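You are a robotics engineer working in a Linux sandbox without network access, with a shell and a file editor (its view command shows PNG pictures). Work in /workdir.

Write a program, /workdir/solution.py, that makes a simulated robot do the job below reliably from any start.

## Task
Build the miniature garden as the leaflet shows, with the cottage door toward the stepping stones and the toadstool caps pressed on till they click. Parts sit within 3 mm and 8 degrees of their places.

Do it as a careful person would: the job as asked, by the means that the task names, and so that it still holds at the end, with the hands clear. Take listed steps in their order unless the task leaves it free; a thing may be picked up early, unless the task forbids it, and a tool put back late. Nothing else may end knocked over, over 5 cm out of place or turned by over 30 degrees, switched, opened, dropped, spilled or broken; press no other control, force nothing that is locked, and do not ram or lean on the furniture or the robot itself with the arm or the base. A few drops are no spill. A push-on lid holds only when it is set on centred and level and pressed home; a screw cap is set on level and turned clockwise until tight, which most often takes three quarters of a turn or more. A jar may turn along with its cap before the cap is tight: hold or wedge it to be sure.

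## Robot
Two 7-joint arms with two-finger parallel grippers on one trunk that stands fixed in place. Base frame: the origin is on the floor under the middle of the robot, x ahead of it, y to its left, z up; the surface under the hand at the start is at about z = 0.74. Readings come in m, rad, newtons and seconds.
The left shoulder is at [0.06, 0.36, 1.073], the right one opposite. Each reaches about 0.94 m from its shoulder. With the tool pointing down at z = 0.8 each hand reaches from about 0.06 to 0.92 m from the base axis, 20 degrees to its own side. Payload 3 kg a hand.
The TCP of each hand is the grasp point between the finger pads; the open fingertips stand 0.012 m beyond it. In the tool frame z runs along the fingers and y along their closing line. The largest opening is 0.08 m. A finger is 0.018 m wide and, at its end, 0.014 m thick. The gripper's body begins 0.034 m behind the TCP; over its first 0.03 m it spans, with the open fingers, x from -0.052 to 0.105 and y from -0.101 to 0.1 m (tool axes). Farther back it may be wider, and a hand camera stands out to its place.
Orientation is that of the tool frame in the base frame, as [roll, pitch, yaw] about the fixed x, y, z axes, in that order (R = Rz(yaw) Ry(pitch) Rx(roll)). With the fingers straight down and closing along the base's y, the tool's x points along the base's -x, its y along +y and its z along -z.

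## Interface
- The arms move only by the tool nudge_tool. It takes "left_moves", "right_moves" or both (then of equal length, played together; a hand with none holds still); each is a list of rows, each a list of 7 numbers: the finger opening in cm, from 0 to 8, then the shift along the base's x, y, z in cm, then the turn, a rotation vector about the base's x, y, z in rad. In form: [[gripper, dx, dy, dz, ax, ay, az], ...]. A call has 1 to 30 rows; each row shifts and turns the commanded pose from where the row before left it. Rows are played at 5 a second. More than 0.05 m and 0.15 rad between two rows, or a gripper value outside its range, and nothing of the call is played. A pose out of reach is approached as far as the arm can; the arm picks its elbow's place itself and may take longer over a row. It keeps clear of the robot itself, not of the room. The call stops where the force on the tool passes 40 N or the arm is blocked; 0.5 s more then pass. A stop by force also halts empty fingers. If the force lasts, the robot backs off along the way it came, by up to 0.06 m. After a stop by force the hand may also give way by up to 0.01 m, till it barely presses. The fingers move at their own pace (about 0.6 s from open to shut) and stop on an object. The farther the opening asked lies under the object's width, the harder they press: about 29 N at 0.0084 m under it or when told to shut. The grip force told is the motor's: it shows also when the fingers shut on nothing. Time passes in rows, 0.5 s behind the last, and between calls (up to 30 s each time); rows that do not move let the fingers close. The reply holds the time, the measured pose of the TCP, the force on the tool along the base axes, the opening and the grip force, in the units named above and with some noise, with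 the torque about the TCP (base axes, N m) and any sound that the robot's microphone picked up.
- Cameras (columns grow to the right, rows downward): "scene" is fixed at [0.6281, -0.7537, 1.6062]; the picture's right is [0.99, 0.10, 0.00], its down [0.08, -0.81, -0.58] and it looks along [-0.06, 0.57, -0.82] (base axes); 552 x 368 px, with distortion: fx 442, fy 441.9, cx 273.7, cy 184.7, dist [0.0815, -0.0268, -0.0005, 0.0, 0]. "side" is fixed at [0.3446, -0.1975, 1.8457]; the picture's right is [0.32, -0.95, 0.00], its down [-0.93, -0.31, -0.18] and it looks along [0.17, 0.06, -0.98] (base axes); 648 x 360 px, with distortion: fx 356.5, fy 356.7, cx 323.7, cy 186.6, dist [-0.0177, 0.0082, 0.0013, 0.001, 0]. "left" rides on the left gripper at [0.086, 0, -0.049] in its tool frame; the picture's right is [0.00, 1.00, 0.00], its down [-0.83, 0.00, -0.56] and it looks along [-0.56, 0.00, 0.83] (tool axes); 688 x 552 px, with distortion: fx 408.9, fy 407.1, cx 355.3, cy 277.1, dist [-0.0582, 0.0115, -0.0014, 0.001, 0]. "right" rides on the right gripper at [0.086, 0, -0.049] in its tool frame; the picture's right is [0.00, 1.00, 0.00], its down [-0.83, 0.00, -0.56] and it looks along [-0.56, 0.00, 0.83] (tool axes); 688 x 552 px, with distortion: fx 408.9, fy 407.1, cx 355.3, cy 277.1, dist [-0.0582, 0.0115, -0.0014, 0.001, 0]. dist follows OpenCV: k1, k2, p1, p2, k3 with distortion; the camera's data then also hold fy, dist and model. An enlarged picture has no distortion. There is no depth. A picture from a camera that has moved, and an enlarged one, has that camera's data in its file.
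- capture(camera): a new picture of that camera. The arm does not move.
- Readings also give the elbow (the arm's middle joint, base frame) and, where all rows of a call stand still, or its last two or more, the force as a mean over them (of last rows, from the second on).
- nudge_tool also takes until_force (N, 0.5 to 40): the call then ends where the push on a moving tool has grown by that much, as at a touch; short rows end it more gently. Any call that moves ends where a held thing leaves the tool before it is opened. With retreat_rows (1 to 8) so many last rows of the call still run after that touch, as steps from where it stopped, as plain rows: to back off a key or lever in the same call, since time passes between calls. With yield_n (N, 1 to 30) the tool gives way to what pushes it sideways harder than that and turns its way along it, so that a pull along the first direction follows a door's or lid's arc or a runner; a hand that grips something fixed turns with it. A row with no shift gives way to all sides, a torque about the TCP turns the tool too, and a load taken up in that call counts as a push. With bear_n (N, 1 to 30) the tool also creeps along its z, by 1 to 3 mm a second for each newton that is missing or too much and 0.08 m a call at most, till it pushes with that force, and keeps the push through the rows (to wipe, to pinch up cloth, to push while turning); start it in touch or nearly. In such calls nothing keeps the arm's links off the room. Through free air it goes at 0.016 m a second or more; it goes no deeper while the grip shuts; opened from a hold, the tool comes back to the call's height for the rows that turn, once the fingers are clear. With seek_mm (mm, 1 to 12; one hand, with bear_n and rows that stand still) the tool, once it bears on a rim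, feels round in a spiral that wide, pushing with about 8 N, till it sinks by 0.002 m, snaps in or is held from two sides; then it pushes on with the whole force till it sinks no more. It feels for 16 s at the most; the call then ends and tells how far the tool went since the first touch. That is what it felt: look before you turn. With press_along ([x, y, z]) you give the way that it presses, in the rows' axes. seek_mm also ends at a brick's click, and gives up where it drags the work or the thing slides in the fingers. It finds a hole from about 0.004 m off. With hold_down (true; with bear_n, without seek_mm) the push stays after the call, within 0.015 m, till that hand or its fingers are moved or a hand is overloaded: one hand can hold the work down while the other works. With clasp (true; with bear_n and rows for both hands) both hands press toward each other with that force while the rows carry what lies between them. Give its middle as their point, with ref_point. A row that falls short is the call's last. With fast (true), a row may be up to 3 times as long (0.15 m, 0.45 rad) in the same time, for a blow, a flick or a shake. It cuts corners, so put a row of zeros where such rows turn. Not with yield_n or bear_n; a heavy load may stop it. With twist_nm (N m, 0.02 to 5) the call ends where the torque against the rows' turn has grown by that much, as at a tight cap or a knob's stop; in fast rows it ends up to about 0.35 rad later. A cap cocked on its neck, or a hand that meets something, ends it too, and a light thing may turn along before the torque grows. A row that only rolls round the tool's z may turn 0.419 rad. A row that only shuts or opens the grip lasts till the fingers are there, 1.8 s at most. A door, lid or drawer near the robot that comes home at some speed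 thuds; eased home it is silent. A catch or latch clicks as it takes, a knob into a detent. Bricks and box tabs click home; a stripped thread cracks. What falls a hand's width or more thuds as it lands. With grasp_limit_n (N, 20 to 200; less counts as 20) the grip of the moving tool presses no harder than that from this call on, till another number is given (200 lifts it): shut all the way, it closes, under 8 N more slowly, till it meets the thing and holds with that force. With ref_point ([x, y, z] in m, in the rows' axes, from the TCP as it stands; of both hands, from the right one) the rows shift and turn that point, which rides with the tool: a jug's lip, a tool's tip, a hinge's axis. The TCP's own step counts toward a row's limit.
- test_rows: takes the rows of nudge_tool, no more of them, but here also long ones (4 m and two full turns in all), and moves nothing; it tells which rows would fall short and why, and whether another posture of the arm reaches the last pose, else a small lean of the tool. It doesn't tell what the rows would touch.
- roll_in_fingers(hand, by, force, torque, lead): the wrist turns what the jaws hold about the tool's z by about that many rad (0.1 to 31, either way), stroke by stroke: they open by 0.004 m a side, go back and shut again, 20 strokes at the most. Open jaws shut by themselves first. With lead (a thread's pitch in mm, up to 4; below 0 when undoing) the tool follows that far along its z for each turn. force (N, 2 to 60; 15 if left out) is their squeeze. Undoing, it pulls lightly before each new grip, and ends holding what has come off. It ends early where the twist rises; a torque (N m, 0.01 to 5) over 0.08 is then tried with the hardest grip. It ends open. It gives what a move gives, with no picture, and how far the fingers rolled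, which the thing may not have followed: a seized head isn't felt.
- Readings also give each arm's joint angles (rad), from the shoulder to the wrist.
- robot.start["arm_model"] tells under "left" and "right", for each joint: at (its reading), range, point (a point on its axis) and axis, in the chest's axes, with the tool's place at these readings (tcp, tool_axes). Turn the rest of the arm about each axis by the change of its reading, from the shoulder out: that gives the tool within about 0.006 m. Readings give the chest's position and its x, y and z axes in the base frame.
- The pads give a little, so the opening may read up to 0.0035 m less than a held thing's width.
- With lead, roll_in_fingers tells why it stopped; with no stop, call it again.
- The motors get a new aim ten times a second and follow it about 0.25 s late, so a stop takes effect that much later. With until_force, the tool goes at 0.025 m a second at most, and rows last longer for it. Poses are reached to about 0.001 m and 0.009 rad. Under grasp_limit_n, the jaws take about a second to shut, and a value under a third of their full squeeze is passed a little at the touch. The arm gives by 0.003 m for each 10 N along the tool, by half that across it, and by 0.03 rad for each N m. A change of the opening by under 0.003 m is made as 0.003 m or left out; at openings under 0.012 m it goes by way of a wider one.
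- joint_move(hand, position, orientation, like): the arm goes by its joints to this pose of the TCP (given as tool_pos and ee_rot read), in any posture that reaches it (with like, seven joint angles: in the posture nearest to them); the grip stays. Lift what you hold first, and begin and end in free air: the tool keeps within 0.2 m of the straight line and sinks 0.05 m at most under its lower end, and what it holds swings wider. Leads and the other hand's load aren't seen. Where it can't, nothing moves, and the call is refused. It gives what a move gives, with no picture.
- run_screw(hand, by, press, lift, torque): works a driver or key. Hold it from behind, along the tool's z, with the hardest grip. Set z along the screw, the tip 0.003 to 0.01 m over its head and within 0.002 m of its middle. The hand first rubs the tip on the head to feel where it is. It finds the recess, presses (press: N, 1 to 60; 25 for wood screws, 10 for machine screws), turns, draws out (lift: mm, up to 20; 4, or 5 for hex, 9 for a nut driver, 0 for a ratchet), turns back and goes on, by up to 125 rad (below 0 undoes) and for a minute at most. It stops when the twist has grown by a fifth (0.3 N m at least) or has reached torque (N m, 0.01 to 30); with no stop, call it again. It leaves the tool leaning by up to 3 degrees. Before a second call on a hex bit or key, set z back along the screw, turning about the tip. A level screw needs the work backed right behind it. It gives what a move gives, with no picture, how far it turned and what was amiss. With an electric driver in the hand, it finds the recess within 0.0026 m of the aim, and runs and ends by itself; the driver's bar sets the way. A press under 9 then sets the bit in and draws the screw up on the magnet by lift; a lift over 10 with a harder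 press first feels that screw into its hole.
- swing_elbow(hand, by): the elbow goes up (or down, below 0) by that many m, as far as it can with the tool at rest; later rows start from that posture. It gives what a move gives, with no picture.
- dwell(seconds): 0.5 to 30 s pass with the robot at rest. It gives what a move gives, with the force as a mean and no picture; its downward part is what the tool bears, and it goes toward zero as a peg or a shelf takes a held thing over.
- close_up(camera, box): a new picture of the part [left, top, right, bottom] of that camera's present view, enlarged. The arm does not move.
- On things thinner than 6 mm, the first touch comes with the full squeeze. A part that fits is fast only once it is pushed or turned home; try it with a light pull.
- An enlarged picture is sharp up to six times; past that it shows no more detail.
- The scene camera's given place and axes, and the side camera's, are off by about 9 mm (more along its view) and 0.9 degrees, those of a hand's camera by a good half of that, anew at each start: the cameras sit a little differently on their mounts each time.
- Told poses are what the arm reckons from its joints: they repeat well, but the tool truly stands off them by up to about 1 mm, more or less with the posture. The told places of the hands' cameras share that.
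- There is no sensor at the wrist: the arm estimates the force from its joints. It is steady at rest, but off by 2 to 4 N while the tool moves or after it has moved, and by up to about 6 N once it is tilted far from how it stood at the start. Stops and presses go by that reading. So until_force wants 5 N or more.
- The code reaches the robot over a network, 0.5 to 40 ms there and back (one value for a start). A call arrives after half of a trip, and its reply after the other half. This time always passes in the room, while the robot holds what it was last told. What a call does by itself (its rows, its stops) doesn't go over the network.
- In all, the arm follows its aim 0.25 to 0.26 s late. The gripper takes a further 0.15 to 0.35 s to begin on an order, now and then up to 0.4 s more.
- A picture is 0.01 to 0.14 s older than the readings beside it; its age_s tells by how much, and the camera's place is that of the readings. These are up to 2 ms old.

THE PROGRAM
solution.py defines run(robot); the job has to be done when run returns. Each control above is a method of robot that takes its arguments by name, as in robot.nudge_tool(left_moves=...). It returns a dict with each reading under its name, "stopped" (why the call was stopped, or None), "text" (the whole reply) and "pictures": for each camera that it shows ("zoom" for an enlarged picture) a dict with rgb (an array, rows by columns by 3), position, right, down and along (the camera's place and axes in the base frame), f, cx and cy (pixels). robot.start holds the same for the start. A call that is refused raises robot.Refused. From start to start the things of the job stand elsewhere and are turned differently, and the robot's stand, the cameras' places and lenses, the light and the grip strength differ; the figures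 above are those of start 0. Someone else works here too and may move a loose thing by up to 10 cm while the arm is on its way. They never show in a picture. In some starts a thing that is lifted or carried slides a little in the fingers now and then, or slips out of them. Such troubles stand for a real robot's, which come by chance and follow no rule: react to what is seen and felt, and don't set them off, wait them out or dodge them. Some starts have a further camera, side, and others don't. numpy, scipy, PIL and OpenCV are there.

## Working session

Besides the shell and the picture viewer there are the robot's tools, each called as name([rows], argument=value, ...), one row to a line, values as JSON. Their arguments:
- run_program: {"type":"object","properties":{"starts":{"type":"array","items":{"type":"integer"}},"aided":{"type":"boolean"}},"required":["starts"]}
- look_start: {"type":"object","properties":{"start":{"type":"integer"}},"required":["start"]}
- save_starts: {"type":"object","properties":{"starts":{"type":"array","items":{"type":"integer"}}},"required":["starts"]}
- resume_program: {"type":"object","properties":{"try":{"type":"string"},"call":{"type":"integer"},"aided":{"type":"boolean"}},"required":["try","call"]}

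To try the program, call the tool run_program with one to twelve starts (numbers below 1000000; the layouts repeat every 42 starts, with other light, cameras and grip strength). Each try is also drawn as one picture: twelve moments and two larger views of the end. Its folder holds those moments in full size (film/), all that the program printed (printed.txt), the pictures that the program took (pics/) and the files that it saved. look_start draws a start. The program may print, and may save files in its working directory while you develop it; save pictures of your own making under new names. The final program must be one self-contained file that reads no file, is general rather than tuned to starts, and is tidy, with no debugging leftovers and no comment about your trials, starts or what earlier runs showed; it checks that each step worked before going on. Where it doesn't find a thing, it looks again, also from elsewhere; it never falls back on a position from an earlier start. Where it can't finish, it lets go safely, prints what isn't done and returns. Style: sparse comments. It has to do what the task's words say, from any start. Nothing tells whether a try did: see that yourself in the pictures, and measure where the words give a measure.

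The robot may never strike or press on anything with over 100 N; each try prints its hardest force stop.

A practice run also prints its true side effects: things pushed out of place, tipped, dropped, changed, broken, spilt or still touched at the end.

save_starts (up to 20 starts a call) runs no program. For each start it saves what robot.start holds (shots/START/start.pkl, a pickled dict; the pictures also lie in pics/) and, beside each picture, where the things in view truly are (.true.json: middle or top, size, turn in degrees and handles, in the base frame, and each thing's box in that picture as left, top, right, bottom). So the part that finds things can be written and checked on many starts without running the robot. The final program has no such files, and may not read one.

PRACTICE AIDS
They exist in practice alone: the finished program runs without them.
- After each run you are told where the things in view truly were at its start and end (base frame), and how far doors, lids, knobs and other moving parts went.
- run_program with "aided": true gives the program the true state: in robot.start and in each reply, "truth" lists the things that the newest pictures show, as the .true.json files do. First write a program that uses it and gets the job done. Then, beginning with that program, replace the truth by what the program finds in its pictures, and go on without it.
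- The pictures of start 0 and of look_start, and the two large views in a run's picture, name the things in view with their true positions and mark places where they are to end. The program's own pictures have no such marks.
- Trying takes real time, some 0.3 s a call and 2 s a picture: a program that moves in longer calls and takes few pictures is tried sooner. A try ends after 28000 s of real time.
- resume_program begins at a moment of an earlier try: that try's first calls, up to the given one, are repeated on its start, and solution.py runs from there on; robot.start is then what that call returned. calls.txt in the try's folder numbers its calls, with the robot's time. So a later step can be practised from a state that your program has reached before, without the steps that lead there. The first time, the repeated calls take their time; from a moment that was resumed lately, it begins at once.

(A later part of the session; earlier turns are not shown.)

```bash
cd /workdir; head -66 runs/037_start129/notes.txt; cat src/f_find.py
```

```text
9 leaflet [ 870. -344.  740.] 0.0 0.35
9 leaflet [ 180. -800.  740.] -12.0 0.0
9 lawn [522. -77. 740.] 0.0 0.76
19 lawn [525. -86. 740.] -4.0 0.28
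19 lawn [ 714. -233.  740.] -2.0 0.22
19 lawn [525. -77. 740.] -2.0 0.5
19 lawn [522. -77. 740.] -2.0 0.84
19 lawn [525. -80. 740.] -2.0 0.78
19 lawn [522. -74. 740.] -2.0 0.47
19 lawn [522. -74. 740.] -2.0 0.63
19 lawn [513. -77. 740.] -2.0 0.58
19 lawn [510. -77. 740.] -2.0 0.55
19 calibrated right 9 [517.21 -80.41 739.88] -2.14 [-2.52 -5.81 -5.29] [-0.66 -3.66 -0.28] 0.93
28 leaflet [ 864. -341.  740.] 0.0 0.36
28 leaflet [861. 550. 740.] 0.0 0.35
28 lawn [513. -86. 740.] 0.0 0.67
38 lawn [588. 415. 740.] -2.0 0.18
38 lawn [732. 340. 740.] -2.0 0.22
38 lawn [510. -83. 740.] -4.0 0.41
38 lawn [510. -86. 740.] -2.0 0.67
38 lawn [510. -80. 740.] -2.0 0.7
38 lawn [510. -80. 740.] 0.0 0.43
38 lawn [513. -77. 740.] -2.0 0.5
38 lawn [519. -77. 740.] 0.0 0.51
38 lawn [522. -77. 740.] -2.0 0.42
38 calibrated left 7 [517.39 -81.14 740.15] -2.16 [ 0.83  2.79 12.14] [-4.55 -0.5   1.88] 0.94
38 leaflet [ 867. -338.  740.] 0.0 0.38
38 leaflet [864. 550. 740.] 0.0 0.34
38 sighting toadstool cap [ 604.5  -395.24  739.86] 5.0 0.0 1.55
38 sighting toadstool cap [ 791.17 -526.35  740.  ] -0.0 0.0 1.59
38 sighting cottage roof [483.21 182.81 739.26] 16.48 0.0 1.63
38 sighting lower fir tier [ 647.87 -235.88  739.88] 26.59 0.0 1.67
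38 sighting fir top [526.75  59.73 740.06] -11.28 0.0 1.73
38 sighting footbridge [ 756.74 -265.28  739.91] 63.55 0.0 1.51
38 sighting fir trunk [817.08 -76.99 740.19] 0.0 0.0 1.71
38 sighting picket fence [ 731.66 -152.25  739.91] 160.28 0.0 1.53
38 sighting picket fence [ 407.06 -286.37  739.8 ] 89.86 0.0 1.39
38 sighting cottage [650.26 157.17 739.82] 57.58 0.0 1.67
38 sighting lamp post [658.85 464.58 739.93] -2.75 0.0 0.9
38 sighting lamp post [597.46 402.18 739.99] -1.91 0.0 0.8
38 sighting lamp post [806.89 142.67 739.41] 59.05 0.0 1.57
38 sighting toadstool stem [ 515.67 -282.12  739.82] 0.0 0.0 1.49
38 sighting toadstool stem [764.48  22.66 739.83] -5.0 0.0 1.28
38 sighting chimney [ 840.65 -499.07  739.9 ] 20.55 0.0 0.98
38 sighting chimney [662.48 512.52 739.99] -1.43 0.0 0.8
38 sighting chimney [655.84 417.26 739.99] -7.71 0.0 0.83
38 sighting chimney [602.88 402.14 739.93] 5.16 0.0 0.75
38 sighting chimney [655.18 449.09 740.02] -1.45 0.0 0.87
38 sighting chimney [655.18 449.09 740.02] -1.45 0.0 0.87
38 sighting chimney [629.88 152.33 740.05] -16.83 0.0 0.87
38 sighting chimney [602.84 402.51 739.86] 5.33 0.0 0.79
38 sighting chimney [663.09 415.62 740.09] -4.84 0.0 0.84
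38 sighting chimney [658.55 513.03 739.98] 0.21 0.0 0.72
38 sighting chimney [579.49 480.55 739.99] -4.69 0.0 0.99
38 sighting chimney [673.8  426.82 739.97] -0.21 0.0 0.82
38 sighting chimney [581.   412.31 740.05] -2.37 0.0 0.86
38 sighting chimney [670.27 463.87 740.08] -5.68 0.0 0.86
38 sighting chimney [655.01 136.51 740.16] -11.45 0.0 0.92
38 sighting chimney [580.46 408.28 739.9 ] -1.31 0.0 0.86
38 surveyed 1061.0 [(array([ 866.21, -130.09,  740.44]), np.float64(0.41403612844249593)), (array([866.33, 761.23, 740.06]), np.float64(0.06459009202911538))] 13 [925, 234, 4366, 57, 524, 620, 199, 119, 870, 77, 78, 262, 218, 148]
38 STEP 0 fir trunk
56 lawn [516. -86. 740.] 0.0 0.4
56 lawn [ 999. -212.  740.] 10.0 0.29
56 lawn [519. -83. 740.] 0.0 0.5
56 lawn [516. -80. 740.] 0.0 0.79
56 base [-0.21  0.08  0.04] -0.01 0.89


# ---------------------------------------------------------------- finding things

# Log colours as red over green, blue over green and brightness; for each material its mean and spread against the mat.
HUES = np.array([[1, 0, 0.4], [-1, -1, 0.4], [0, 1, 0.2]], np.float32)
COLOURS = {"bark": ((0.3, -0.2, -0.65), (0.15, 0.2, 0.8)), "black": ((-0.2, 0.22, -1.0), (0.25, 0.25, 0.7)),
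           "blue": ((-0.6, 0.45, -0.6), (0.6, 0.35, 0.9)), "cream": ((-0.13, 0.0, 0.2), (0.14, 0.28, 1.0)),
           "darkfir": ((-0.9, -0.36, -0.65), (0.3, 0.22, 0.6)), "door": ((-0.8, 0.9, -0.6), (0.45, 0.35, 0.8)),
           "fir": ((-0.92, -0.57, -0.45), (0.27, 0.24, 0.7)), "grass": ((-0.4, -0.55, -0.55), (0.17, 0.35, 0.8)),
           "grey": ((-0.1, 0.08, -0.6), (0.12, 0.16, 0.9)), "plank": ((0.19, -0.38, 0.05), (0.14, 0.2, 0.6)),
           "rail": ((0.24, -0.27, -0.2), (0.17, 0.25, 0.7)), "red": ((1.1, 0.19, -0.15), (0.65, 0.2, 0.8)),
           "stone": ((-0.17, 0.18, 0.3), (0.09, 0.13, 0.6)), "tile": ((0.64, -0.3, -0.15), (0.28, 0.2, 0.6)),
           "lawn": ((-0.4, -0.82, -0.2), (0.17, 0.45, 1.2)),
           "white": ((-0.19, 0.15, 0.4), (0.12, 0.2, 0.6)), "yellow": ((-0.03, -0.8, 0.1), (0.22, 0.55, 0.7))}


class Ground:
    """A map of the table, in square cells."""
    CELL = 3.0
    XY = np.stack(np.meshgrid(np.arange(180, 1200, CELL), np.arange(-800, 880, CELL), indexing="ij"), -1)

    @classmethod
    def level(cls, z):
        return np.dstack([cls.XY, np.full(cls.XY.shape[:2], z)])

    @classmethod
    def holds(cls, mask, points):
        i, j = np.moveaxis(np.clip((points[..., :2] - cls.XY[0, 0]) / cls.CELL, 0, np.subtract(mask.shape, 1)).astype(int), -1, 0)
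        return mask[i, j]

    @staticmethod
    def shifts(reach, step):
        side = np.arange(-reach, reach + 0.1, step)
        return np.array(list(itertools.product(side, side, [0])))

    @classmethod
    def mean(cls, views, images, known, z, doubt):
        """The mean of what the views show at this height; cells that few of them see tend to zero."""
        sums = sum(view.sample(np.dstack([image * mask, mask]).astype(np.float32), view.project(cls.level(z)),
                               cv2.BORDER_CONSTANT) for view, image, mask in zip(views, images, known))
        return sums[..., 0] / (sums[..., 1] + doubt)

    @classmethod
    def locate(cls, chart, pattern, reach, yaws, z):
        """The pose at which a pattern, given as a function of x and y, best fits the chart, and how well."""
        side = np.arange(-round(reach / cls.CELL), round(reach / cls.CELL) + 1) * cls.CELL
        square, best = np.stack(np.meshgrid(side, side, indexing="ij"), -1), (-np.inf, None)
        for yaw in yaws:
            kernel = pattern(*np.moveaxis(square @ turn(UP * yaw)[:2, :2], -1, 0)).astype(np.float32)
            score = cv2.filter2D(chart, -1, kernel / abs(kernel).sum(), borderType=cv2.BORDER_CONSTANT)
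            if score.max() > best[0]:
                best = score.max(), pose((*cls.XY.reshape(-1, 2)[score.argmax()], z), yaw=yaw)
        return best[::-1]


def lawn_pattern(x, y):
    gaps = [(abs(x - u) < a / 2) & (abs(y - v) < b / 2) for u, v, a, b in SLOTS]
    gaps += [np.hypot(x - u, y - v) < 8 for u, v in HOLES + STONES]
    out = np.maximum(abs(x) - 130, abs(y) - 85)
    return np.where(np.any(gaps, 0), -3, np.where(out < 0, 1, -1.5 * (out < 22)))


def find_base(view, table, near=None):
    """The base's rough pose in one view, or None."""
    green = np.where(np.log(cv2.GaussianBlur(view.rgb.astype(np.float32), (0, 0), 1.5) + 8) @ (-0.5, 1.35, -0.85) > 0.45, 1, -1)
    chart = Ground.mean([view], [green], [view.valid & ~view.covered(view.blockers, 5)], table + LAWN, 0.01)
    yaws = np.arange(0, 360, 5) if near is None else deg(yaw_of(near)) + np.arange(-4, 5, 2)
    T, score = Ground.locate(chart, lawn_pattern, 185, rad(yaws), table)
    note("lawn", T[:3, 3], deg(yaw_of(T)), score)
    return T if score > (0.6 if near is None else 0.3) else None


def spot_base(view, table, near):
    """Where the base appears to be in the view of a camera that is not yet calibrated, or None."""
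    rough = find_base(view, table, near)
    if rough is None or norm(rough[:3, 3] - near[:3, 3]) > 45:
        return None
    guesses = [shifted(rough, unit(rough[:3, 3] - view.eye) * depth) for depth in (0, -14, 14)]
    T, share = max((fit([view], lawn_edges(), T, T[:3, 3], 130, (3, 3, 4, 0.002, 0.002, 0.015)) for T in guesses),
                   key=lambda result: result[1])
    return T if share > 0.5 else None


def log_colour(view):
    return np.log(cv2.GaussianBlur(view.rgb.astype(np.float32), (0, 0), 0.7) + 8) @ HUES


class Survey:
    """A view from high above, with each pixel's colour taken relative to the table mat round it."""

    def __init__(self, view, table, usable=None):
        self.view, size = view, tuple(map(int, view.size))
        self.known = view.valid & ~view.covered(view.blockers, 6) & (True if usable is None else usable)
        colour = log_colour(view)
        x, y, _ = np.moveaxis(view.on_level(view.pixels(), table), -1, 0)
        mat = self.known & ((x > 280) & (x < 800) & (y > -600) & (y < 450) | (usable is not None)) & (colour[..., 0] > 0.05)
        self.tint = ground = np.median(colour[mat if mat.sum() > 3000 else view.valid], axis=0)
        for width, sigma in (((0.09, 0.12, 1.2), 10), ((0.05, 0.07, 0.35), 6), ((0.04, 0.06, 0.2), 4)):
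            weight = (self.known & (norm((colour - ground) / width, axis=2) < 1)).astype(np.float32)
            sums = cv2.resize(np.dstack([colour * weight[..., None], weight]), None, None, 0.25, 0.25, cv2.INTER_AREA)
            sums = cv2.GaussianBlur(sums, (0, 0), sigma) + 0.01 * cv2.GaussianBlur(sums, (0, 0), 30) + 1e-5 * sums.mean((0, 1))
            ground = cv2.resize(sums[..., :3] / (sums[..., 3:] + 1e-12), size).astype(np.float32)
        self.colour = colour - ground
        self.odd = np.clip(norm(self.colour / (0.065, 0.1, 0.9), axis=2) * 1.5 - 1, 0, 1).astype(np.float32)


def match(colour, mean, spread):
    return np.exp(-0.5 * (((colour - mean) / spread) ** 2).sum(-1))


def find_leaflets(surveys, table):
    """The poses of the garden's leaflet and of one to its left, by their white feet."""
    def pattern(length):
        def weights(x, y):
            along, ends = (y > 0) & (y < length), (abs(y) < 18) | (abs(y - 420) < 18) & (length == 420)
            return (abs(x) < 18) * along * np.sign(x) + (abs(x - 30) < 30) * ends * (2 * along - 1)
        return weights

    white = [s.odd * match(s.colour, (-0.2, 0.15, 0.7), (0.15, 0.25, 0.8)) > 0.4 for s in surveys]
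    chart = Ground.mean([s.view for s in surveys], white, [s.known for s in surveys], table + 3, 0.3)
    x, y = np.moveaxis(Ground.XY, -1, 0)
    window, found = (x < 980) & (y < 400), []
    for length in (420, 150):
        T, score = Ground.locate(np.float32(chart * window), pattern(length), length + 25, rad(np.arange(-12, 13)), table)
        note("leaflet", T[:3, 3], deg(yaw_of(T)), score)
        if score < 0.12:
            break
        found.append(T @ pose((0, 210, 0)))
        window = (abs(x - T[0, 3] - 10) < 100) & (y > T[1, 3] + 520)
    return found


def find_mat(surveys, table):
    """The cells within the outline of the mat."""
    chart = Ground.mean([s.view for s in surveys], [1 - s.odd for s in surveys], [s.known for s in surveys], table, 0.1)
    solid = cv2.morphologyEx((chart > 0.6).astype(np.uint8), cv2.MORPH_OPEN, np.ones((9, 9)))
    _, labels, stats, _ = cv2.connectedComponentsWithStats(solid)
    hull = cv2.convexHull(cv2.findNonZero((labels == 1 + stats[1:, cv2.CC_STAT_AREA].argmax()).astype(np.uint8)))
    return cv2.fillConvexPoly(np.zeros_like(solid), hull, 1) > 0


def find_clutter(surveys, table, allowed):
    """Clouds of points that fill whatever else stands on the table."""
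    views, odd, known = zip(*((s.view, s.odd, s.known) for s in surveys))
    heights = table + np.arange(4, 125, 8)
    solid = np.array([(Ground.mean(views, odd, known, z, 0.3) > 0.73) & allowed for z in heights])
    labels = label(binary_opening(solid, np.ones((1, 3, 3))))[0]
    skins = (np.nonzero((labels == n) & ~binary_erosion(labels == n)) for n in np.setdiff1d(labels[0], [0]))
    return [np.c_[Ground.XY[i, j], heights[k] + 4][(i + j) % 2 == 0] for k, i, j in skins]


def likeness(surveys, kind, T, shifts=np.zeros((1, 3))):
    """How well the views agree in outline and colour with a part at T, for each of its shifts: from 0 to 1."""
    shape, centre = kind.shape, carry(T, kind.shape.middle)
    means, spreads = np.array([COLOURS[m] for m in shape.materials], np.float32).transpose(1, 0, 2)
    agree, total = np.zeros(len(shifts)), 0.2
    for survey in surveys:
        view = survey.view
        outer = view.project(carry(T, shape.points))
        step = np.sqrt(np.ptp(outer, axis=0).prod() / 350)
        rim = 2 + 3 * step
        grid = np.stack(np.meshgrid(*map(np.arange, outer.min(0) - rim, outer.max(0) + rim, (step, step))), -1)
        solid = shape.cast(carry(inv(T), view.eye), view.rays(grid).reshape(-1, 3) @ T[:3, :3])[1]
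        away = cv2.distanceTransform((solid < 0).reshape(grid.shape[:2]).astype(np.uint8), cv2.DIST_L2, 3).ravel() * step
        used = (solid >= 0) | (away < rim + step / 2) & (away > 2 + step / 2)
        at = grid.reshape(-1, 2)[used] + (view.project(centre + shifts) - view.project(centre))[:, None]
        u, v = np.moveaxis(np.clip(np.rint(at), 0, view.size - 1).astype(int), -1, 0)
        known, odd, solid = survey.known[v, u] & view.inside(at), survey.odd[v, u], solid[used]
        inner = solid >= 0
        same = match(survey.colour[v[:, inner], u[:, inner]], means[solid[inner]], spreads[solid[inner]])
        agree = agree + ((known * odd)[:, inner] * (0.1 + 0.9 * np.minimum(1.5 * same, 1))).sum(1) / inner.sum()
        total = total + (known * np.where(inner, 1, odd)).sum(1) / inner.sum()
    return agree / total


def hue_share(views, kind, T, others):
    """The share of the visible surface of a part at T that has the hue of its material."""
    means, spreads = np.array([COLOURS[m] for m in kind.shape.materials]).transpose(1, 0, 2)[..., :2]
    right, count = 0, 5
    for view in views:
        outer = view.project(carry(T, kind.shape.points))
        pixels = np.stack(np.meshgrid(*np.linspace(outer.min(0), outer.max(0), 25).T), -1).reshape(-1, 2)
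        rays = view.rays(pixels)
        depth, solid, _ = kind.shape.cast(carry(inv(T), view.eye), rays @ T[:3, :3])
        k = np.nonzero((solid >= 0) & view.inside(pixels))[0]
        k = k[view.unhidden(view.eye + rays[k] * depth[k, None], others)]
        hue = (log_colour(view)[tuple(pixels[k, ::-1].astype(int).T)] - view.tint)[:, :2]
        right, count = right + (match(hue, means[solid[k]], spreads[solid[k]]) > 0.2).sum(), count + len(k)
    return right / count


def best_views(surveys, point, count):
    def badness(survey):
        pixel = survey.view.project(point)
        if not survey.view.inside(pixel, 5) or not survey.known[int(pixel[1]), int(pixel[0])]:
            return np.inf
        return norm(point - survey.view.eye) * (1 + norm(pixel / survey.view.size - 0.5))

    return [s for s in sorted(surveys, key=badness)[:count] if np.isfinite(badness(s))]


def spots(surveys, kind, z, allowed):
    """Places where the colours of a kind gather at this height, the likeliest first."""
    blur = 0.3 * kind.span / Ground.CELL
    colours = np.float32([COLOURS[m] for m in set(kind.shape.materials)])
    images = [s.odd * (0.2 + 0.8 * np.max([match(s.colour, *c) for c in colours], 0)) for s in surveys]
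    chart = Ground.mean([s.view for s in surveys], images, [s.known for s in surveys], z, 0.5)
    chart = (cv2.GaussianBlur(chart, (0, 0), blur) - 0.7 * cv2.GaussianBlur(chart, (0, 0), 3 * blur)) * allowed
    for _ in range(40):
        if chart.max() < 0.04:
            break
        xy = Ground.XY.reshape(-1, 2)[chart.argmax()]
        chart[norm(Ground.XY - xy, axis=2) < kind.span + 6] = 0
        yield xy


def examine(surveys, kind, rests, place):
    """The best pose of a kind near a place on a level floor, with a score from 0 to 2."""
    def search(seen, poses, reach, step):
        shifts = Ground.shifts(reach, step)
        scores = np.array([likeness(seen, kind, T, shifts) for T in poses])
        k, j = np.unravel_index(scores.argmax(), scores.shape)
        return scores.max(), shifted(poses[k], shifts[j])

    near = best_views(surveys, place + UP * 15, 4)
    if not near:
        return 0, None
    poses = [pose(place, yaw=yaw) @ T for T in rests
             for yaw in np.arange(0, 2 * np.pi if tilt_of(T) % np.pi > 0.1 else max(kind.period, 0.1), rad(15))]
    reach = 3 * round(kind.span / 9 + 1)
    score, T = search(near[:3], poses, reach, 3)
    moved = (carry(T, kind.shape.middle) - place) * (1, 1, 0)
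    if score > 0.25 and norm(moved) > 0.7 * reach:
        score, T = search(near[:3], [shifted(P, moved) for P in poses], reach, 3)
    if score < 0.33:
        return score, T
    poses = [twisted(T, np.r_[0, 0, 0, UP * rad(yaw)], carry(T, kind.shape.middle)) for yaw in (0, -5, 5)]
    score, T = search(near, poses, 3, 1)
    T, share = fit([s.view for s in near], kind.edges, T, carry(T, kind.shape.middle), kind.shape.radius, kind.play(T, 1))
    return score + share, T


def loosen(surveys, kind, T, rng):
    """The best pose near T of a part that may lean on something, with a score from 0 to 2."""
    near, results = best_views(surveys, carry(T, kind.shape.middle), 3), [(0, T)]
    shifts = np.array(list(itertools.product((-1, 0, 1), repeat=3)))
    for start in (T, pose(carry(T, kind.shape.middle) - kind.shape.middle, yaw=yaw_of(T))) if near else ():
        best, score = start, 0
        for size in np.geomspace(0.4, 0.04, 90):
            trial = twisted(best, np.r_[0, 0, 0, rng.normal(0, size, 3)], carry(best, kind.shape.middle))
            scores = likeness(near, kind, trial, shifts * 10 * size)
            if scores.max() > score:
                best, score = shifted(trial, shifts[scores.argmax()] * 10 * size), scores.max()
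        for _ in range(2):
            best, share = fit([s.view for s in near], kind.edges, best, carry(best, kind.shape.middle), kind.shape.radius,
                              (0.8, 0.8, 0.8, 0.07, 0.07, 0.07))
        results.append((likeness(near, kind, best)[0] + share, best))
    return max(results, key=lambda result: result[0])


def door_shows(survey, T, others):
    """Whether the cottage at T has its door where it should be, or None if that part of its wall cannot be seen."""
    view, points = survey.view, carry(T, list(itertools.product((-14, -10, -6), [-20.7], (17, 23, 29))))
    pixels = view.project(points)
    seen = view.inside(pixels) & view.unhidden(points, others) & (unit(points - view.eye) @ T[:3, 1] > 0.2)
    if seen.sum() < 5:
        return None
    u, v = pixels[seen].astype(int).T
    note("door colour", np.median(survey.colour[v, u], axis=0))
    return np.median(survey.colour[v, u] @ (-1, 1, 0)) > 0.8
```

```bash
cd /workdir; sed -n 1,330p src/h_job.py
```

```text
# ---------------------------------------------------------------- the job

RISE = 42
# Tool places and pitches from which a hand surveys its half of the table.
OUTLOOKS = [((580, 450, 1100), 35), ((720, 430, 1080), 15), ((680, 100, 1100), 15), ((580, 130, 1100), 35)]


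class Job:
    """The work of both arms.

    measured: a part whose pose has just been taken from the place where the hand was to grasp it;
    drawn: whether the garden has been slid toward the robot, which may happen only once.
    """

    def __init__(self, robot):
        self.arms, self.world = [Arm(robot, "right"), Arm(robot, "left")], World()
        self.inspected, self.drawn, self.measured = False, False, None
        self.searches, self.redone = 0, collections.Counter()

    def other(self, arm):
        return self.arms[arm is self.arms[0]]

    # Moving and looking

    def travel(self, arm, goal, grip=None, blind=0, alone=True):
        other = self.other(arm)
        if alone and not other.parked():
            self.travel(other, other.rest, None, blind, False)
        room = self.world.room(blind=blind, extra=[] if other.parked() else [other.cloud()])
        opening = max(grip or 0, arm.opening)
        poses = next(filter(None, (room.route(arm, goal, opening, margin) for margin in (18, 12, 6))), None)
        if poses is None:
            raise Mishap(f"there is no free way for the {arm.side} arm")
        way = [arm.aim, *poses, goal]
        stopped = arm.play(way[1:], grip)
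        if stopped:
            reached = distances(way, arm.tool).argmin()
            arm.trail = way[max(reached - 4, 0):reached]
            arm.chain.balked += way[reached + 1:reached + 2]
            raise Mishap(f"the {arm.side} arm was stopped: {stopped}", arm.tool[:3, 3])
        arm.settle()
        arm.raise_elbow()
        arm.trail = [arm.aim]

    def vantage(self, arm, target, distance, yaw, pitch, blind):
        """The tool pose nearest to the wished one from which the camera looks at the target, or None."""
        choices = sorted(itertools.product(range(-120, 121, 20), range(-45, 46, 15), (0, 40, 80, 140)),
                         key=lambda c: abs(c[0] - yaw) + 1.5 * abs(c[1] - pitch) + c[2])
        bearing, room, tools = arm.bearing(target), self.world.room(blind=blind), []
        for a, b, farther in choices:
            T = pose(rot=hand_rot(bearing + rad(a), rad(b)))
            tools.append(shifted(T, target - carry(T @ LENS, (0, -0.15 * distance, distance + farther))))
        for first in range(0, len(tools), 20):
            free, gap, slack = room.judge(arm.chain, tools[first:first + 20], 80, arm.load())
            for k in np.nonzero((free > 20) & (gap > 20) & (slack > 0.05))[0]:
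                if room.route(arm, tools[first + k], 80) is not None:
                    return tools[first + k]
        return None

    def circle(self, arm, target, wishes, blind=0):
        """Brings the camera before the target, once for each wish of distance, yaw from the arm's bearing and pitch."""
        for distance, yaw, pitch in wishes:
            tool = self.vantage(arm, target, distance, yaw, pitch, blind)
            if tool is not None:
                self.travel(arm, tool, None if arm.part else 80, blind)
                yield tool

    def watch(self, arm, target, wishes, blind=0):
        return (arm.look() for _ in self.circle(arm, target, wishes, blind))

    def nearer_arm(self, place):
        """The arm to look at a place with: the one that is at work, unless the place lies far to the other side."""
        return min(self.arms, key=lambda arm: abs(place[1] - 360 * arm.sign) + 300 * arm.parked())

    def overlook(self, arm, shift=(0, 0, 0), yaw=0):
        views = []
        for place, pitch in OUTLOOKS:
            goal = pose(np.add(place, shift) * (1, arm.sign, 1), hand_rot(-arm.sign * rad(yaw), rad(pitch)))
            self.travel(arm, goal, None if arm.part else 80, 130)
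            views.append(arm.look())
        return views

    # Finding things

    def calibrate(self, arm, views):
        """Learns how the arm's camera is mounted and where the base stands."""
        world = self.world
        rough = next((T for T in (find_base(view, world.table) for view in views[::-1]) if T is not None), world.base)
        if rough is None:
            return False
        for x, distance, yaw, pitch in ((0, 300, 50, 0), (70, 200, 0, -15), (-70, 200, 0, 30), (70, 200, -100, 30),
                                        (-70, 200, -100, 0)):
            views += self.watch(arm, carry(rough, (x, 0, LAWN)), [(distance, arm.sign * yaw, pitch)], 75)
        seen = {view: T for view in views for T in [spot_base(view, world.table, rough)] if T is not None}
        if len(seen) < 3:
            return False
        base, mount, _ = calibrate(list(seen), list(seen.values()), rough, arm.mount)
        for view in views:
            view.T = view.told @ mount
        fits = {view: fit([view], lawn_edges(), base, base[:3, 3], 130, (1.5, 1.5, 1.5, 0.002, 0.002, 0.006)) for view in views}
        seen = {view: T for view, (T, share) in fits.items() if share > 0.5}
        if len(seen) < 5:
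            return False
        base, mount, share = calibrate(list(seen), list(seen.values()), base, mount)
        note("calibrated", arm.side, len(seen), base[:3, 3], deg(yaw_of(base)), mount[:3, 3], turn_of(mount) * 1000, share)
        if share < 0.6:
            return False
        offset = np.r_[0, 0, world.table - base[2, 3]]
        if world.base is not None and norm(world.base[:3, 3] - base[:3, 3]) < 5:
            offset = world.base[:3, 3] - base[:3, 3]
        world.base, arm.mount, arm.offset = shifted(base, offset), mount, arm.offset + offset
        arm.rebias(offset)
        arm.tint = Survey(views[0], world.table).tint
        for view in views:
            view.told = shifted(view.told, offset)
            view.T, view.blockers = view.told @ mount, [(fingers_shape(80, 1.0), view.told @ inv(arm.lens))]
        return True

    def survey(self):
        world, views = self.world, []
        for arm in self.arms:
            for shift, yaw in (((0, 0, 0), 0), ((-40, -60, 20), 30), ((20, 40, 20), -30)):
                own = self.overlook(arm, shift, yaw)
                world.leaflets = find_leaflets([Survey(view, world.table) for view in views + own], world.table)
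                if world.leaflets and self.calibrate(arm, own):
                    break
            else:
                raise Mishap("the garden's base or its leaflet was not found")
            views += own[:len(OUTLOOKS) + 1]
        surveys = [Survey(view, world.table) for view in views]
        world.mat = find_mat(surveys, world.table)
        world.wall = Ground.XY[world.mat][:, 0].max() + 20
        world.leaflets = [fit(views, lambda eye: outline(BOARD, eye, 4), T, T[:3, 3], 210, (1.5, 1.5, 0.3, 1e-4, 1e-4, 0.006))[0]
                          for T in find_leaflets(surveys, world.table)]
        surveys = world.study(views)
        world.take_stock(surveys, self.wanted(), False)
        world.map_clutter(surveys)
        world.surveyed = True
        note("surveyed", world.wall, [(T[:3, 3], deg(yaw_of(T))) for T in world.leaflets], len(world.parts), [len(c) for c in world.clutter], world=world)

    def wanted(self):
        """The kinds of all parts that are not in a hand."""
        kinds = [STEPS[step][0] for step in self.world.due]
        for arm in self.arms:
            if arm.part is not None:
                kinds.remove(arm.part.kind)
        return kinds

    def look_round(self, place, least=1.0):
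        """Looks afresh at what stands and lies round a place."""
        world, arm = self.world, self.nearer_arm(place)
        views = list(self.watch(arm, np.r_[place[:2], world.table], ((300, 0, 15), (280, 60, 0), (280, -60, 0)), 70))
        self.follow_base(views)
        world.take_stock(world.study(views), self.wanted(), True, least)

    def follow_base(self, views):
        """Finds the base anew, in case it has been moved; returns whether the views show enough of it."""
        world = self.world
        T = next((T for T in (find_base(view, world.table) for view in views) if T is not None), None)
        return T is not None and world.refit_base(views, (2, 2, 0.2, 1e-4, 1e-4, 0.025), T[:3, 3], T)

    def search(self, kind):
        """Looks over the whole table, from other places each time, while parts are missing; longer for this kind."""
        world = self.world
        while len(world.parts) < len(self.wanted()):
            if self.searches >= (2 if world.loose(kind) else 6):
                return
            self.searches += 1
            shift, yaw = world.rng.uniform((-40, -40, 0), (20, 40, 20)), world.rng.uniform(10, 30) * (-1) ** self.searches
            views = [view for arm in self.arms for view in self.overlook(arm, shift, yaw)]
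            self.follow_base(views)
            world.take_stock(world.study(views), self.wanted(), True)
        self.searches = 0

    def find_door(self, cottage):
        """Settles which way the cottage faces, from views that show two of its walls."""
        world, place = self.world, cottage.middle()
        arm, views = self.nearer_arm(place), []
        askew = deg(wrap(yaw_of(cottage.T) + rad(45) - arm.bearing(place), rad(90)))
        for view in self.watch(arm, place, [(200, askew + a, -15) for a in (0, -90 * np.sign(askew), 90 * np.sign(askew))]):
            views.append(view)
            surveys = world.study(views)
            score, T = examine(surveys, COTTAGE, [np.eye(4)], cottage.T[:3, 3])
            for facing in (T, T @ pose(yaw=np.pi)) if score > 1.1 else ():
                shows = door_shows(surveys[-1], facing, world.hiding(cottage))
                if shows is not None:
                    cottage.T, cottage.sure = facing if shows else facing @ pose(yaw=np.pi), True
                    return

    # Planning

    def landing(self, arm, room, tool, opening, goals, rise):
        """The cheapest of the goals for a part that has the tool at this pose in its frame, with its cost."""
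        tools = np.array([goal @ tool for goal, _ in goals])
        cost = prices(room, arm.chain, tools, opening, rise) + [extra for _, extra in goals]
        cost += 0.1 * abs(arm.chain.split(tools)[2] - arm.chain.split(tools)[0])
        return cost.min(), goals[cost.argmin()][0]

    def seating(self, arm, room, step, tool, opening):
        """The cost and the pose with which a part held so can be put in its seat."""
        kind = STEPS[step][0]
        goals = [(self.world.seat(step) @ pose(yaw=yaw), 0) for yaw in kind.turns()]
        return self.landing(arm, room, tool, opening, goals, kind.entry + 10)

    def attainable(self, step):
        """Whether there is any grasp with which a hand gets to the step's seat."""
        room = self.world.room(self.world.loose())
        grasps = {grasp.family: grasp for grasp in grasps_of(room, Part(STEPS[step][0], ALOFT))}
        return any(np.isfinite(self.seating(arm, room, step, grasp.tool, grasp.release)[0])
                   for grasp in sorted(grasps.values(), key=lambda grasp: grasp.cost) for arm in self.arms)

    def staging(self, arm, room, kind, tool, opening, attitude=np.eye(3)):
        """The cost and the pose with which a part held so can be left on the table, turned as in the garden if that can be."""
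        rest, lean = resting(kind, tool, opening, attitude)
        yaw, extra = yaw_of(self.world.base), 4 * lean / kind.tipping
        if lean > 0.55 * kind.tipping:
            yaw, extra = self.world.rng.uniform(0, 7), extra + (20 if lean < 0.9 * kind.tipping else 40)
        goals = [(pose(place, yaw=yaw + a) @ rest, extra + k / 10 + kind.keyed * abs(wrap(a + yaw_of(rest), kind.period or 1)))
                 for k, place in enumerate(self.world.clearings(kind, room)[:12:2]) for a in rad(np.arange(0, 360, 30))]
        return self.landing(arm, room, tool, opening, goals, 25) if goals else (np.inf, None)

    def righting(self, arm, room, kind, grasp, budget):
        """What it costs to bring a part held so into a pose from which it can be put in."""
        cost = self.staging(arm, room, kind, grasp.tool, grasp.release)[0]
        if min(cost, budget) < 12:
            return cost
        return min(cost, 10 + passing(room, arm.chain, self.other(arm).chain, kind, grasp.tool, grasp.release)[0])

    def choose(self, parts, onward):
        """The cheapest grasp of one of the parts, as arm, part and grasp, or None; onward prices what follows it."""
        best, least = None, np.inf
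        for part in parts:
            room = self.world.room([part])
            grasps = grasps_of(room, part)
            for arm in self.arms if grasps else ():
                tools, later = np.array([part.T @ grasp.tool for grasp in grasps]), {}
                cost = prices(room, arm.chain, tools, [g.opening for g in grasps], RISE) + [g.cost for g in grasps]
                cost += 0.1 * abs(arm.chain.split(tools)[2] - arm.chain.split(tools)[0]) + 0.3 * arm.parked() + 2 * arm.misses
                for k in np.argsort(cost):
                    grasp = grasps[k]
                    if cost[k] >= least:
                        break
                    if grasp.family not in later:
                        later[grasp.family] = onward(arm, room, grasp, least - cost[k])
                    total = cost[k] + later[grasp.family]
                    if total < least and room.route(arm, standoff(tools[k], RISE), grasp.opening) is not None:
                        best, least = (arm, part, grasp), total
        note("chosen", least, best and (best[0].side, best[1].T[:3, 3], best[2].family))
        return best

    def choose_pinch(self, part):
        """The cheapest pinch of the part that has a free way in, as arm, part and grasp, or None."""
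        room, best, least = self.world.room([part]), None, np.inf
        for arm in self.arms:
            for cost, grasp in pinches_of(room, arm.chain, part, self.world.rng)[:30]:
                tool = part.T @ grasp.tool
                for n, way in enumerate(ways_in(tool)):
                    total = cost + n / 10
                    total += way_price(room, arm.chain, part, grasp, way) if total < least else 0
                    if total < least and room.route(arm, shifted(tool, way[-1]), grasp.opening) is not None:
                        best, least, grasp.way = (arm, part, grasp), total, way
        note("pinch", least, best and (best[0].side, best[2].width, best[2].opening, best[2].cost, np.array(best[2].way[1:]).ravel()))
        return best

    # Handling

    def fetch(self, step):
        """Takes up a part for the step; returns the arm that holds it."""
        world, kind = self.world, STEPS[step][0]
        measured, self.measured = self.measured, None
        self.search(kind)
        parts = world.loose(kind)
        if not parts:
            raise Impasse(f"no {kind.name} was found")
        parts = [p for p in parts if norm(p.middle() - world.seat(step)[:3, 3]) < 2 * kind.span + 30] or parts
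        if not parts[0].sure and tilt_of(parts[0].T) < LEANING:
            self.find_door(parts[0])
        plan = self.choose([p for p in parts if p.sure],
                           lambda arm, room, grasp, _: self.seating(arm, room, step, grasp.tool, grasp.release)[0])
        if plan is None:
            if not self.drawn and not self.attainable(step):
                self.draw_garden()
            for part in parts:
                if part is not measured:
                    self.look_closely(part)
            plan = self.choose(parts, lambda arm, room, grasp, budget: self.righting(arm, room, kind, grasp, budget))
        plan = plan or next(filter(None, map(self.choose_pinch, parts)), None)
        if plan is None:
            raise Mishap(f"the {kind.name} cannot be grasped")
        return self.lift(self.take_hold(*plan))

    def draw_garden(self):
        """Slides the garden a little toward the robot, holding it by the footbridge in its slot."""
        world = self.world
        plan = self.choose([part for part in world.topmost() if part.kind is BRIDGE], lambda *_: 0)
        if plan is not None:
            arm = self.take_hold(*plan)
            self.drawn, before = True, arm.tool
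            arm.line(shifted(arm.aim, (-47, 0, 0)), step=3, until_force=20)
            note("drawn", arm.tool[:3, 3] - before[:3, 3], arm.force)
            world.parts.append(arm.part)
            world.move_base(shifted(world.base, (arm.tool - before)[:3, 3] * (1, 1, 0)))
            self.let_go(arm)
            raise Mishap("the garden had to be drawn nearer", world.base[:3, 3])

    def confirm(self, part, views):
        world = self.world
        if world.refit(part, views, part.kind.play(part.T, 2.5)) < (0.6 if world.was_refuted(part) < 2 else 0.45):
            world.parts.remove(part)
            world.refuted.append(part)
            raise Mishap(f"the {part.kind.name} is not where it was", part.middle())

    def look_closely(self, part):
        arm = min(self.arms, key=lambda arm: norm(part.middle() - arm.chain.shoulder))
        self.confirm(part, [arm.look(part.around(15)) for _ in self.circle(arm, part.middle(), ((170, 0, 0), (170, 60, 0)))])

    def take_hold(self, arm, part, grasp):
        world, kind, tool = self.world, part.kind, part.T @ grasp.tool
        up = part.T[:3, 2] if tilt_of(part.T) < LEANING else UP
        way = grasp.way or [up * 28, standoff(tool, RISE)[:3, 3] - tool[:3, 3]]
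        self.travel(arm, shifted(tool, way[-1]), grasp.opening if grasp.way else max(grasp.opening, 40))
        if grasp.way:
            arm.enter(shifted(tool, way[1]))
        planned = part.T
        self.confirm(part, [arm.look(part.around(10))])
        tool = shifted(tool, carry(part.T @ inv(planned), tool[:3, 3]) - tool[:3, 3]) if grasp.way else part.T @ grasp.tool
        room = world.room([part], leeway=1)
        tool = shifted(tool, UP * max(0, 1.5 - room.gap([tool], grasp.opening)[0]))
```

```bash
cd /workdir; cat dev/replay.py; echo ------; cat dev/shim.py; echo ------; cat dev/rec.py; echo -----; cat dev/build.py; ls dev; ls runs | wc -l; ls runs/*/log.pkl | wc -l; df -h /workdir | tail -1
```

```text
# offline replay of a recorded survey
from rec import *
src(globals(),'a b c d e f g h'); KINDS=list(dict.fromkeys(k for k,_,_ in STEPS))
import sys,time
def load_world(run):
    d=pickle.load(open(f'/workdir/runs/{run}/world.pkl','rb')); w=World(); K={k.name:k for k in KINDS}
    w.__dict__.update(d); w.parts=[Part(K[n],T) for n,T,s in d['parts']]
    if not isinstance(w.clutter,list): w.clutter=[]
    if w.mat.shape!=Ground.XY.shape[:2]: w.mat=np.pad(w.mat,((0,0),(0,Ground.XY.shape[1]-w.mat.shape[1])))
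    return w
def job_of(run):
    st,L=load_run(run)
    class R: start=st
    j=Job(R); j.world=load_world(run)
    for a in j.arms: a.aim=a.tool=a.rest
    return j
def resurvey(run,verbose=False):
    st,L=load_run(run); V={'right':[],'left':[]}
    for n,a,r in L:
        if n=='capture' and len(V[a['camera']])<9: V[a['camera']].append(r['pictures'][a['camera']])
        if len(V['left'])==9: break
    class R: start=st
    j=Job(R)
    def mk(arm,p):
        v=View(p); v.tool=v.told@inv(LENS); v.blockers=[(fingers_shape(80,5),v.tool)]; return v
    j.overlook=lambda arm,*a: [mk(arm,V[arm.side].pop(0)) for _ in range(4)]
    j.watch=lambda arm,*a: [mk(arm,V[arm.side].pop(0))] if V[arm.side] else []
    j.survey(); return j
if __name__=='__main__':
    for run in sys.argv[1:]:
        def note(*w,**k):
            if w[0] in('calibrated','leaflet'): print(*[round(float(x),2) if isinstance(x,(float,np.floating)) else x for x in w],end=' | ')
        t=time.time(); j=resurvey(run); w=j.world; s=int(run.split('start')[1])
        miss=[(t_['name'],t_['centre'][:2]) for t_ in truth(s) if any(t_['name']==k.name for k in KINDS) and not any(p.kind.name==t_['name'] and norm(p.T[:2,3]-np.array(t_['centre'][:2])*1000)<4 for p in w.parts)]
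        print('\n  =>',run,len(w.parts),miss,[len(c) for c in w.clutter],round(time.time()-t))
        pickle.dump({**vars(w),"parts":[(p.kind.name,p.T,p.step) for p in w.parts]},open(f'/workdir/runs/{run}/world.pkl','wb'))
def cached(run):
    V,d=pickle.load(open(f'/workdir/runs/{run}/sv.pkl','rb')); w=World(); w.__dict__.update(d); views=[]
    for rgb,valid,f,c,told,T in V:
        v=View.__new__(View); v.rgb,v.valid,v.f,v.centre,v.told,v.T=rgb,valid,f,c,told,T; v.size=np.array(rgb.shape[1::-1]); v.blockers=[(fingers_shape(80,1.0),told@inv(LENS))]; views.append(v)
    return w,views
def true_parts(s):
    K={k.name:k for k in KINDS}
    return [Part(K[t['name']],pose((*np.array(t['centre'][:2])*1000,740),yaw=rad(t['yaw']))) for t in truth(s) if t['name'] in K]
import re
def mounts(run):
    out={}; base0=None
    for l in open(f'/workdir/runs/{run}/notes.txt'):
        if ' calibrated ' in l:
            side=l.split()[2]; v=[np.array(x.split(),float) for x in re.findall(r'\[([^\]]*)\]',l)]
            off=np.r_[0,0,740-v[0][2]] if base0 is None else base0-v[0]
            if base0 is None: base0=v[0]+off
            out[side]=(pose(v[1],turn(v[2]/1000)),off)
    return out
def views_of(run,calls,L=None):
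    L=L or load_run(run)[1]; M=mounts(run); V=[]
    for n in calls:
        name,k,r=L[n-1]
        if name in('capture','close_up') and k['camera'] in M:
            v=View(pic(L,n),*M[k['camera']]); v.tool=v.told@inv(LENS); v.blockers=[(fingers_shape(next(x[2][k['camera']+'_opening'] for x in L[:n][::-1] if k['camera']+'_opening' in x[2])*1000,1.0),v.tool)]; V.append(v)
    return V
def world_at(run,step):
    w=load_world(run)
    for s in range(step):
        p=w.loose(STEPS[s][0])[0]; p.T=w.seat(s); p.step=s
    w.parts.remove(w.loose(STEPS[step][0])[-1]); return w
def draw(v,kind,T,pad=50,scale=3):
    c=v.project(carry(T,kind.shape.middle)); r=kind.shape.radius*v.f/norm(T[:3,3]-v.eye)*1.6
    k=150/r; M=np.array([[k,0,150-k*c[0]],[0,k,150-k*c[1]]]); i=cv2.warpAffine(v.rgb,M,(300,300),flags=cv2.INTER_CUBIC)
    for q in v.project(carry(T,kind.edges(carry(inv(T),v.eye))[0]))[::2]: cv2.circle(i,tuple((q*k+M[:,2]).round().astype(int).tolist()),1,(255,0,255),-1)
    return i[::-1,::-1]
------


# ---------------------------------------------------------------- development only
import time as _time, pickle as _pickle, traceback as _tb
np.set_printoptions(precision=2, suppress=True, linewidth=200)
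_LOG, _N, _F = [], [0], []


def note(*words, views=(), part=None, edges=None, world=None):
    if not _F:
        _F.append(open("notes.txt", "w"))
    print(_N[0], *[round(float(w), 2) if isinstance(w, (float, np.floating)) else w for w in words], file=_F[0], flush=True)
    if world is not None:
        _pickle.dump({**vars(world), "parts": [(p.kind.name, p.T, p.step) for p in world.parts]}, open("world.pkl", "wb"))
    for v in views[-1:]:
        fn, T = (part[0].edges, part[1]) if part else edges
        im = v.rgb.copy()
        pts = carry(T, fn(carry(inv(T), v.eye))[0])
        for q in v.project(pts[v.unhidden(pts)]):
            cv2.circle(im, (int(np.clip(q[0], -99, 999) * 8), int(np.clip(q[1], -99, 999) * 8)), 7, (255, 0, 255), -1, cv2.LINE_AA, 3)
        cv2.imwrite("dbg_%03d_%s.jpg" % (_N[0], str(words[0])), im[::-1, ::-1, ::-1])


class _Rec:
    def __init__(self, robot):
        self._r, self.start, self.Refused = robot, robot.start, robot.Refused

    def __getattr__(self, name):
        def call(**k):
            _N[0] += 1
            r = getattr(self._r, name)(**k)
            _LOG.append((name, k, {**r, "pictures": {c: {**p, "rgb": None} for c, p in r.get("pictures", {}).items()}}))
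            return r
        return call


def _verdict(rec):
    th = rec.capture(camera="scene")["truth"]
    th = th["things"] if isinstance(th, dict) else th
    P = lambda t: pose((t["centre"][0] * 1000, t["centre"][1] * 1000, t["foot_top_z"][0] * 1000), yaw=rad(t["yaw"]))
    base, bad, worst = [P(t) for t in th if t["name"] == "garden base"][0], [], np.zeros(3)
    for kind, seat, _ in STEPS[:14]:
        c = [(inv(base @ pose(seat)) @ P(t), t["tilt"]) for t in th if t["name"] == kind.name]
        if not c:
            bad.append(kind.name + " unseen")
            continue
        o, tilt = min(c, key=lambda o: norm(o[0][:3, 3]))
        e = np.array([norm(o[:2, 3]), abs(o[2, 3]), max(tilt, abs(deg(wrap(yaw_of(o), kind.period))) if kind.keyed else 0)])
        if (e > (3, 3, 8)).any():
            bad.append(f"{kind.name} {e.round()}")
        else:
            worst = np.maximum(worst, e)
    print("VERDICT", bad[:3] or "ok", len(bad), worst)


_run = run


def run(robot):
    t = _time.time()
    try:
        rec = _Rec(robot)
        _run(rec)
        if "truth" in robot.start:
            _verdict(rec)
    except Exception:
        print(_tb.format_exc()[-700:])
    finally:
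        print("real time", round(_time.time() - t), "cpu", round(_time.process_time()))
        _pickle.dump((robot.start, _LOG), open("log.pkl", "wb"))
------
import pickle,glob,os,numpy as np,cv2
from PIL import Image
from util import montage,truth,start
class Lazy(dict):
    def __getitem__(s,k):
        if k=='rgb': return np.array(Image.open(dict.__getitem__(s,'path')).convert('RGB'))
        return dict.__getitem__(s,k)
def load_run(d):
    d=d if d.startswith('/') else '/workdir/runs/'+d
    st,L=pickle.load(open(d+'/log.pkl','rb'))
    files=[f for f in sorted(glob.glob(d+'/pics/*.png'),key=lambda f:int(os.path.basename(f).split('_')[0])) if not os.path.basename(f).startswith('000')]
    k=0
    for n,a,r in L:
        for c in list(r['pictures']):
            assert files[k].endswith(c+'.png'),(files[k],c)
            r['pictures'][c]=Lazy(r['pictures'][c],path=files[k]); k+=1
    return st,L
def pic(L,n): return list(L[n-1][2]['pictures'].values())[0]
im=lambda p:np.array(Image.open(p if p.startswith('/') else '/workdir/runs/'+p).convert('RGB'))
def src(g,names='a b c d e f g'):
    for n in names.split():
        for f in sorted(glob.glob(f'/workdir/src/{n}_*.py')): exec(compile(open(f).read(),f,'exec'),g)
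    g.setdefault('note',lambda *a,**k:None); np.set_printoptions(precision=2,suppress=True,linewidth=200)
-----
import sys,glob,re,ast
src=''.join(open(f).read() for f in sorted(glob.glob('/workdir/src/*.py')))
if 'final' in sys.argv:
    lines=src.split('\n'); drop=set()
    for n in ast.walk(ast.parse(src)):
        if isinstance(n,ast.Expr) and isinstance(n.value,ast.Call) and getattr(n.value.func,'id','')=='note': drop|=set(range(n.lineno-1,n.end_lineno))
    src='\n'.join(l for i,l in enumerate(lines) if i not in drop)
else:
    src+=open('/workdir/dev/shim.py').read()
    for f in sys.argv[1:]: src+=open(f).read()
compile(src,'solution.py','exec')
open('/workdir/solution.py','w').write(src); print(len(src.split('\n')),'lines')
ba0.py
build.py
cal0.pkl
calls.py
ed.py
ends.py
errs.py
feas.py
lib0.py
lint.py
meas.py
mk_sv.py
mounts.pkl
old_job.py
parts0.py
pinches.py
rec.py
replay.py
shim.py
short.py
stat.py
stat2.py
stat3.py
sv.py
t1.py
t_body.py
t_c15.py
t_c18.py
t_cal.py
t_col.py
t_det.py
t_det2.py
t_det3.py
t_f8.py
t_false.py
t_far.py
t_far2.py
t_far3.py
t_far4.py
t_far5.py
t_far6.py
t_far7.py
t_hard.py
t_hard2.py
t_hard3.py
t_hard4.py
t_hue.py
t_lens.py
t_lie.py
t_load.py
t_m15.py
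t_new.py
t_out.py
t_pass.py
t_pass2.py
t_pass3.py
t_plan.py
t_probe.py
t_probe2.py
t_r14.py
t_route.py
t_seat.py
t_seat2.py
t_seat3.py
t_seatmc.py
t_slips.py
t_stem.py
t_tilt.py
t_ver.py
t_weak.py
util.py
x_draw.py
x_drop.py
x_fence.py
x_only.py
x_pinch.py
x_probe.py
x_survey.py
190
116
/dev/vda        252G   15G   67G  18% /
```

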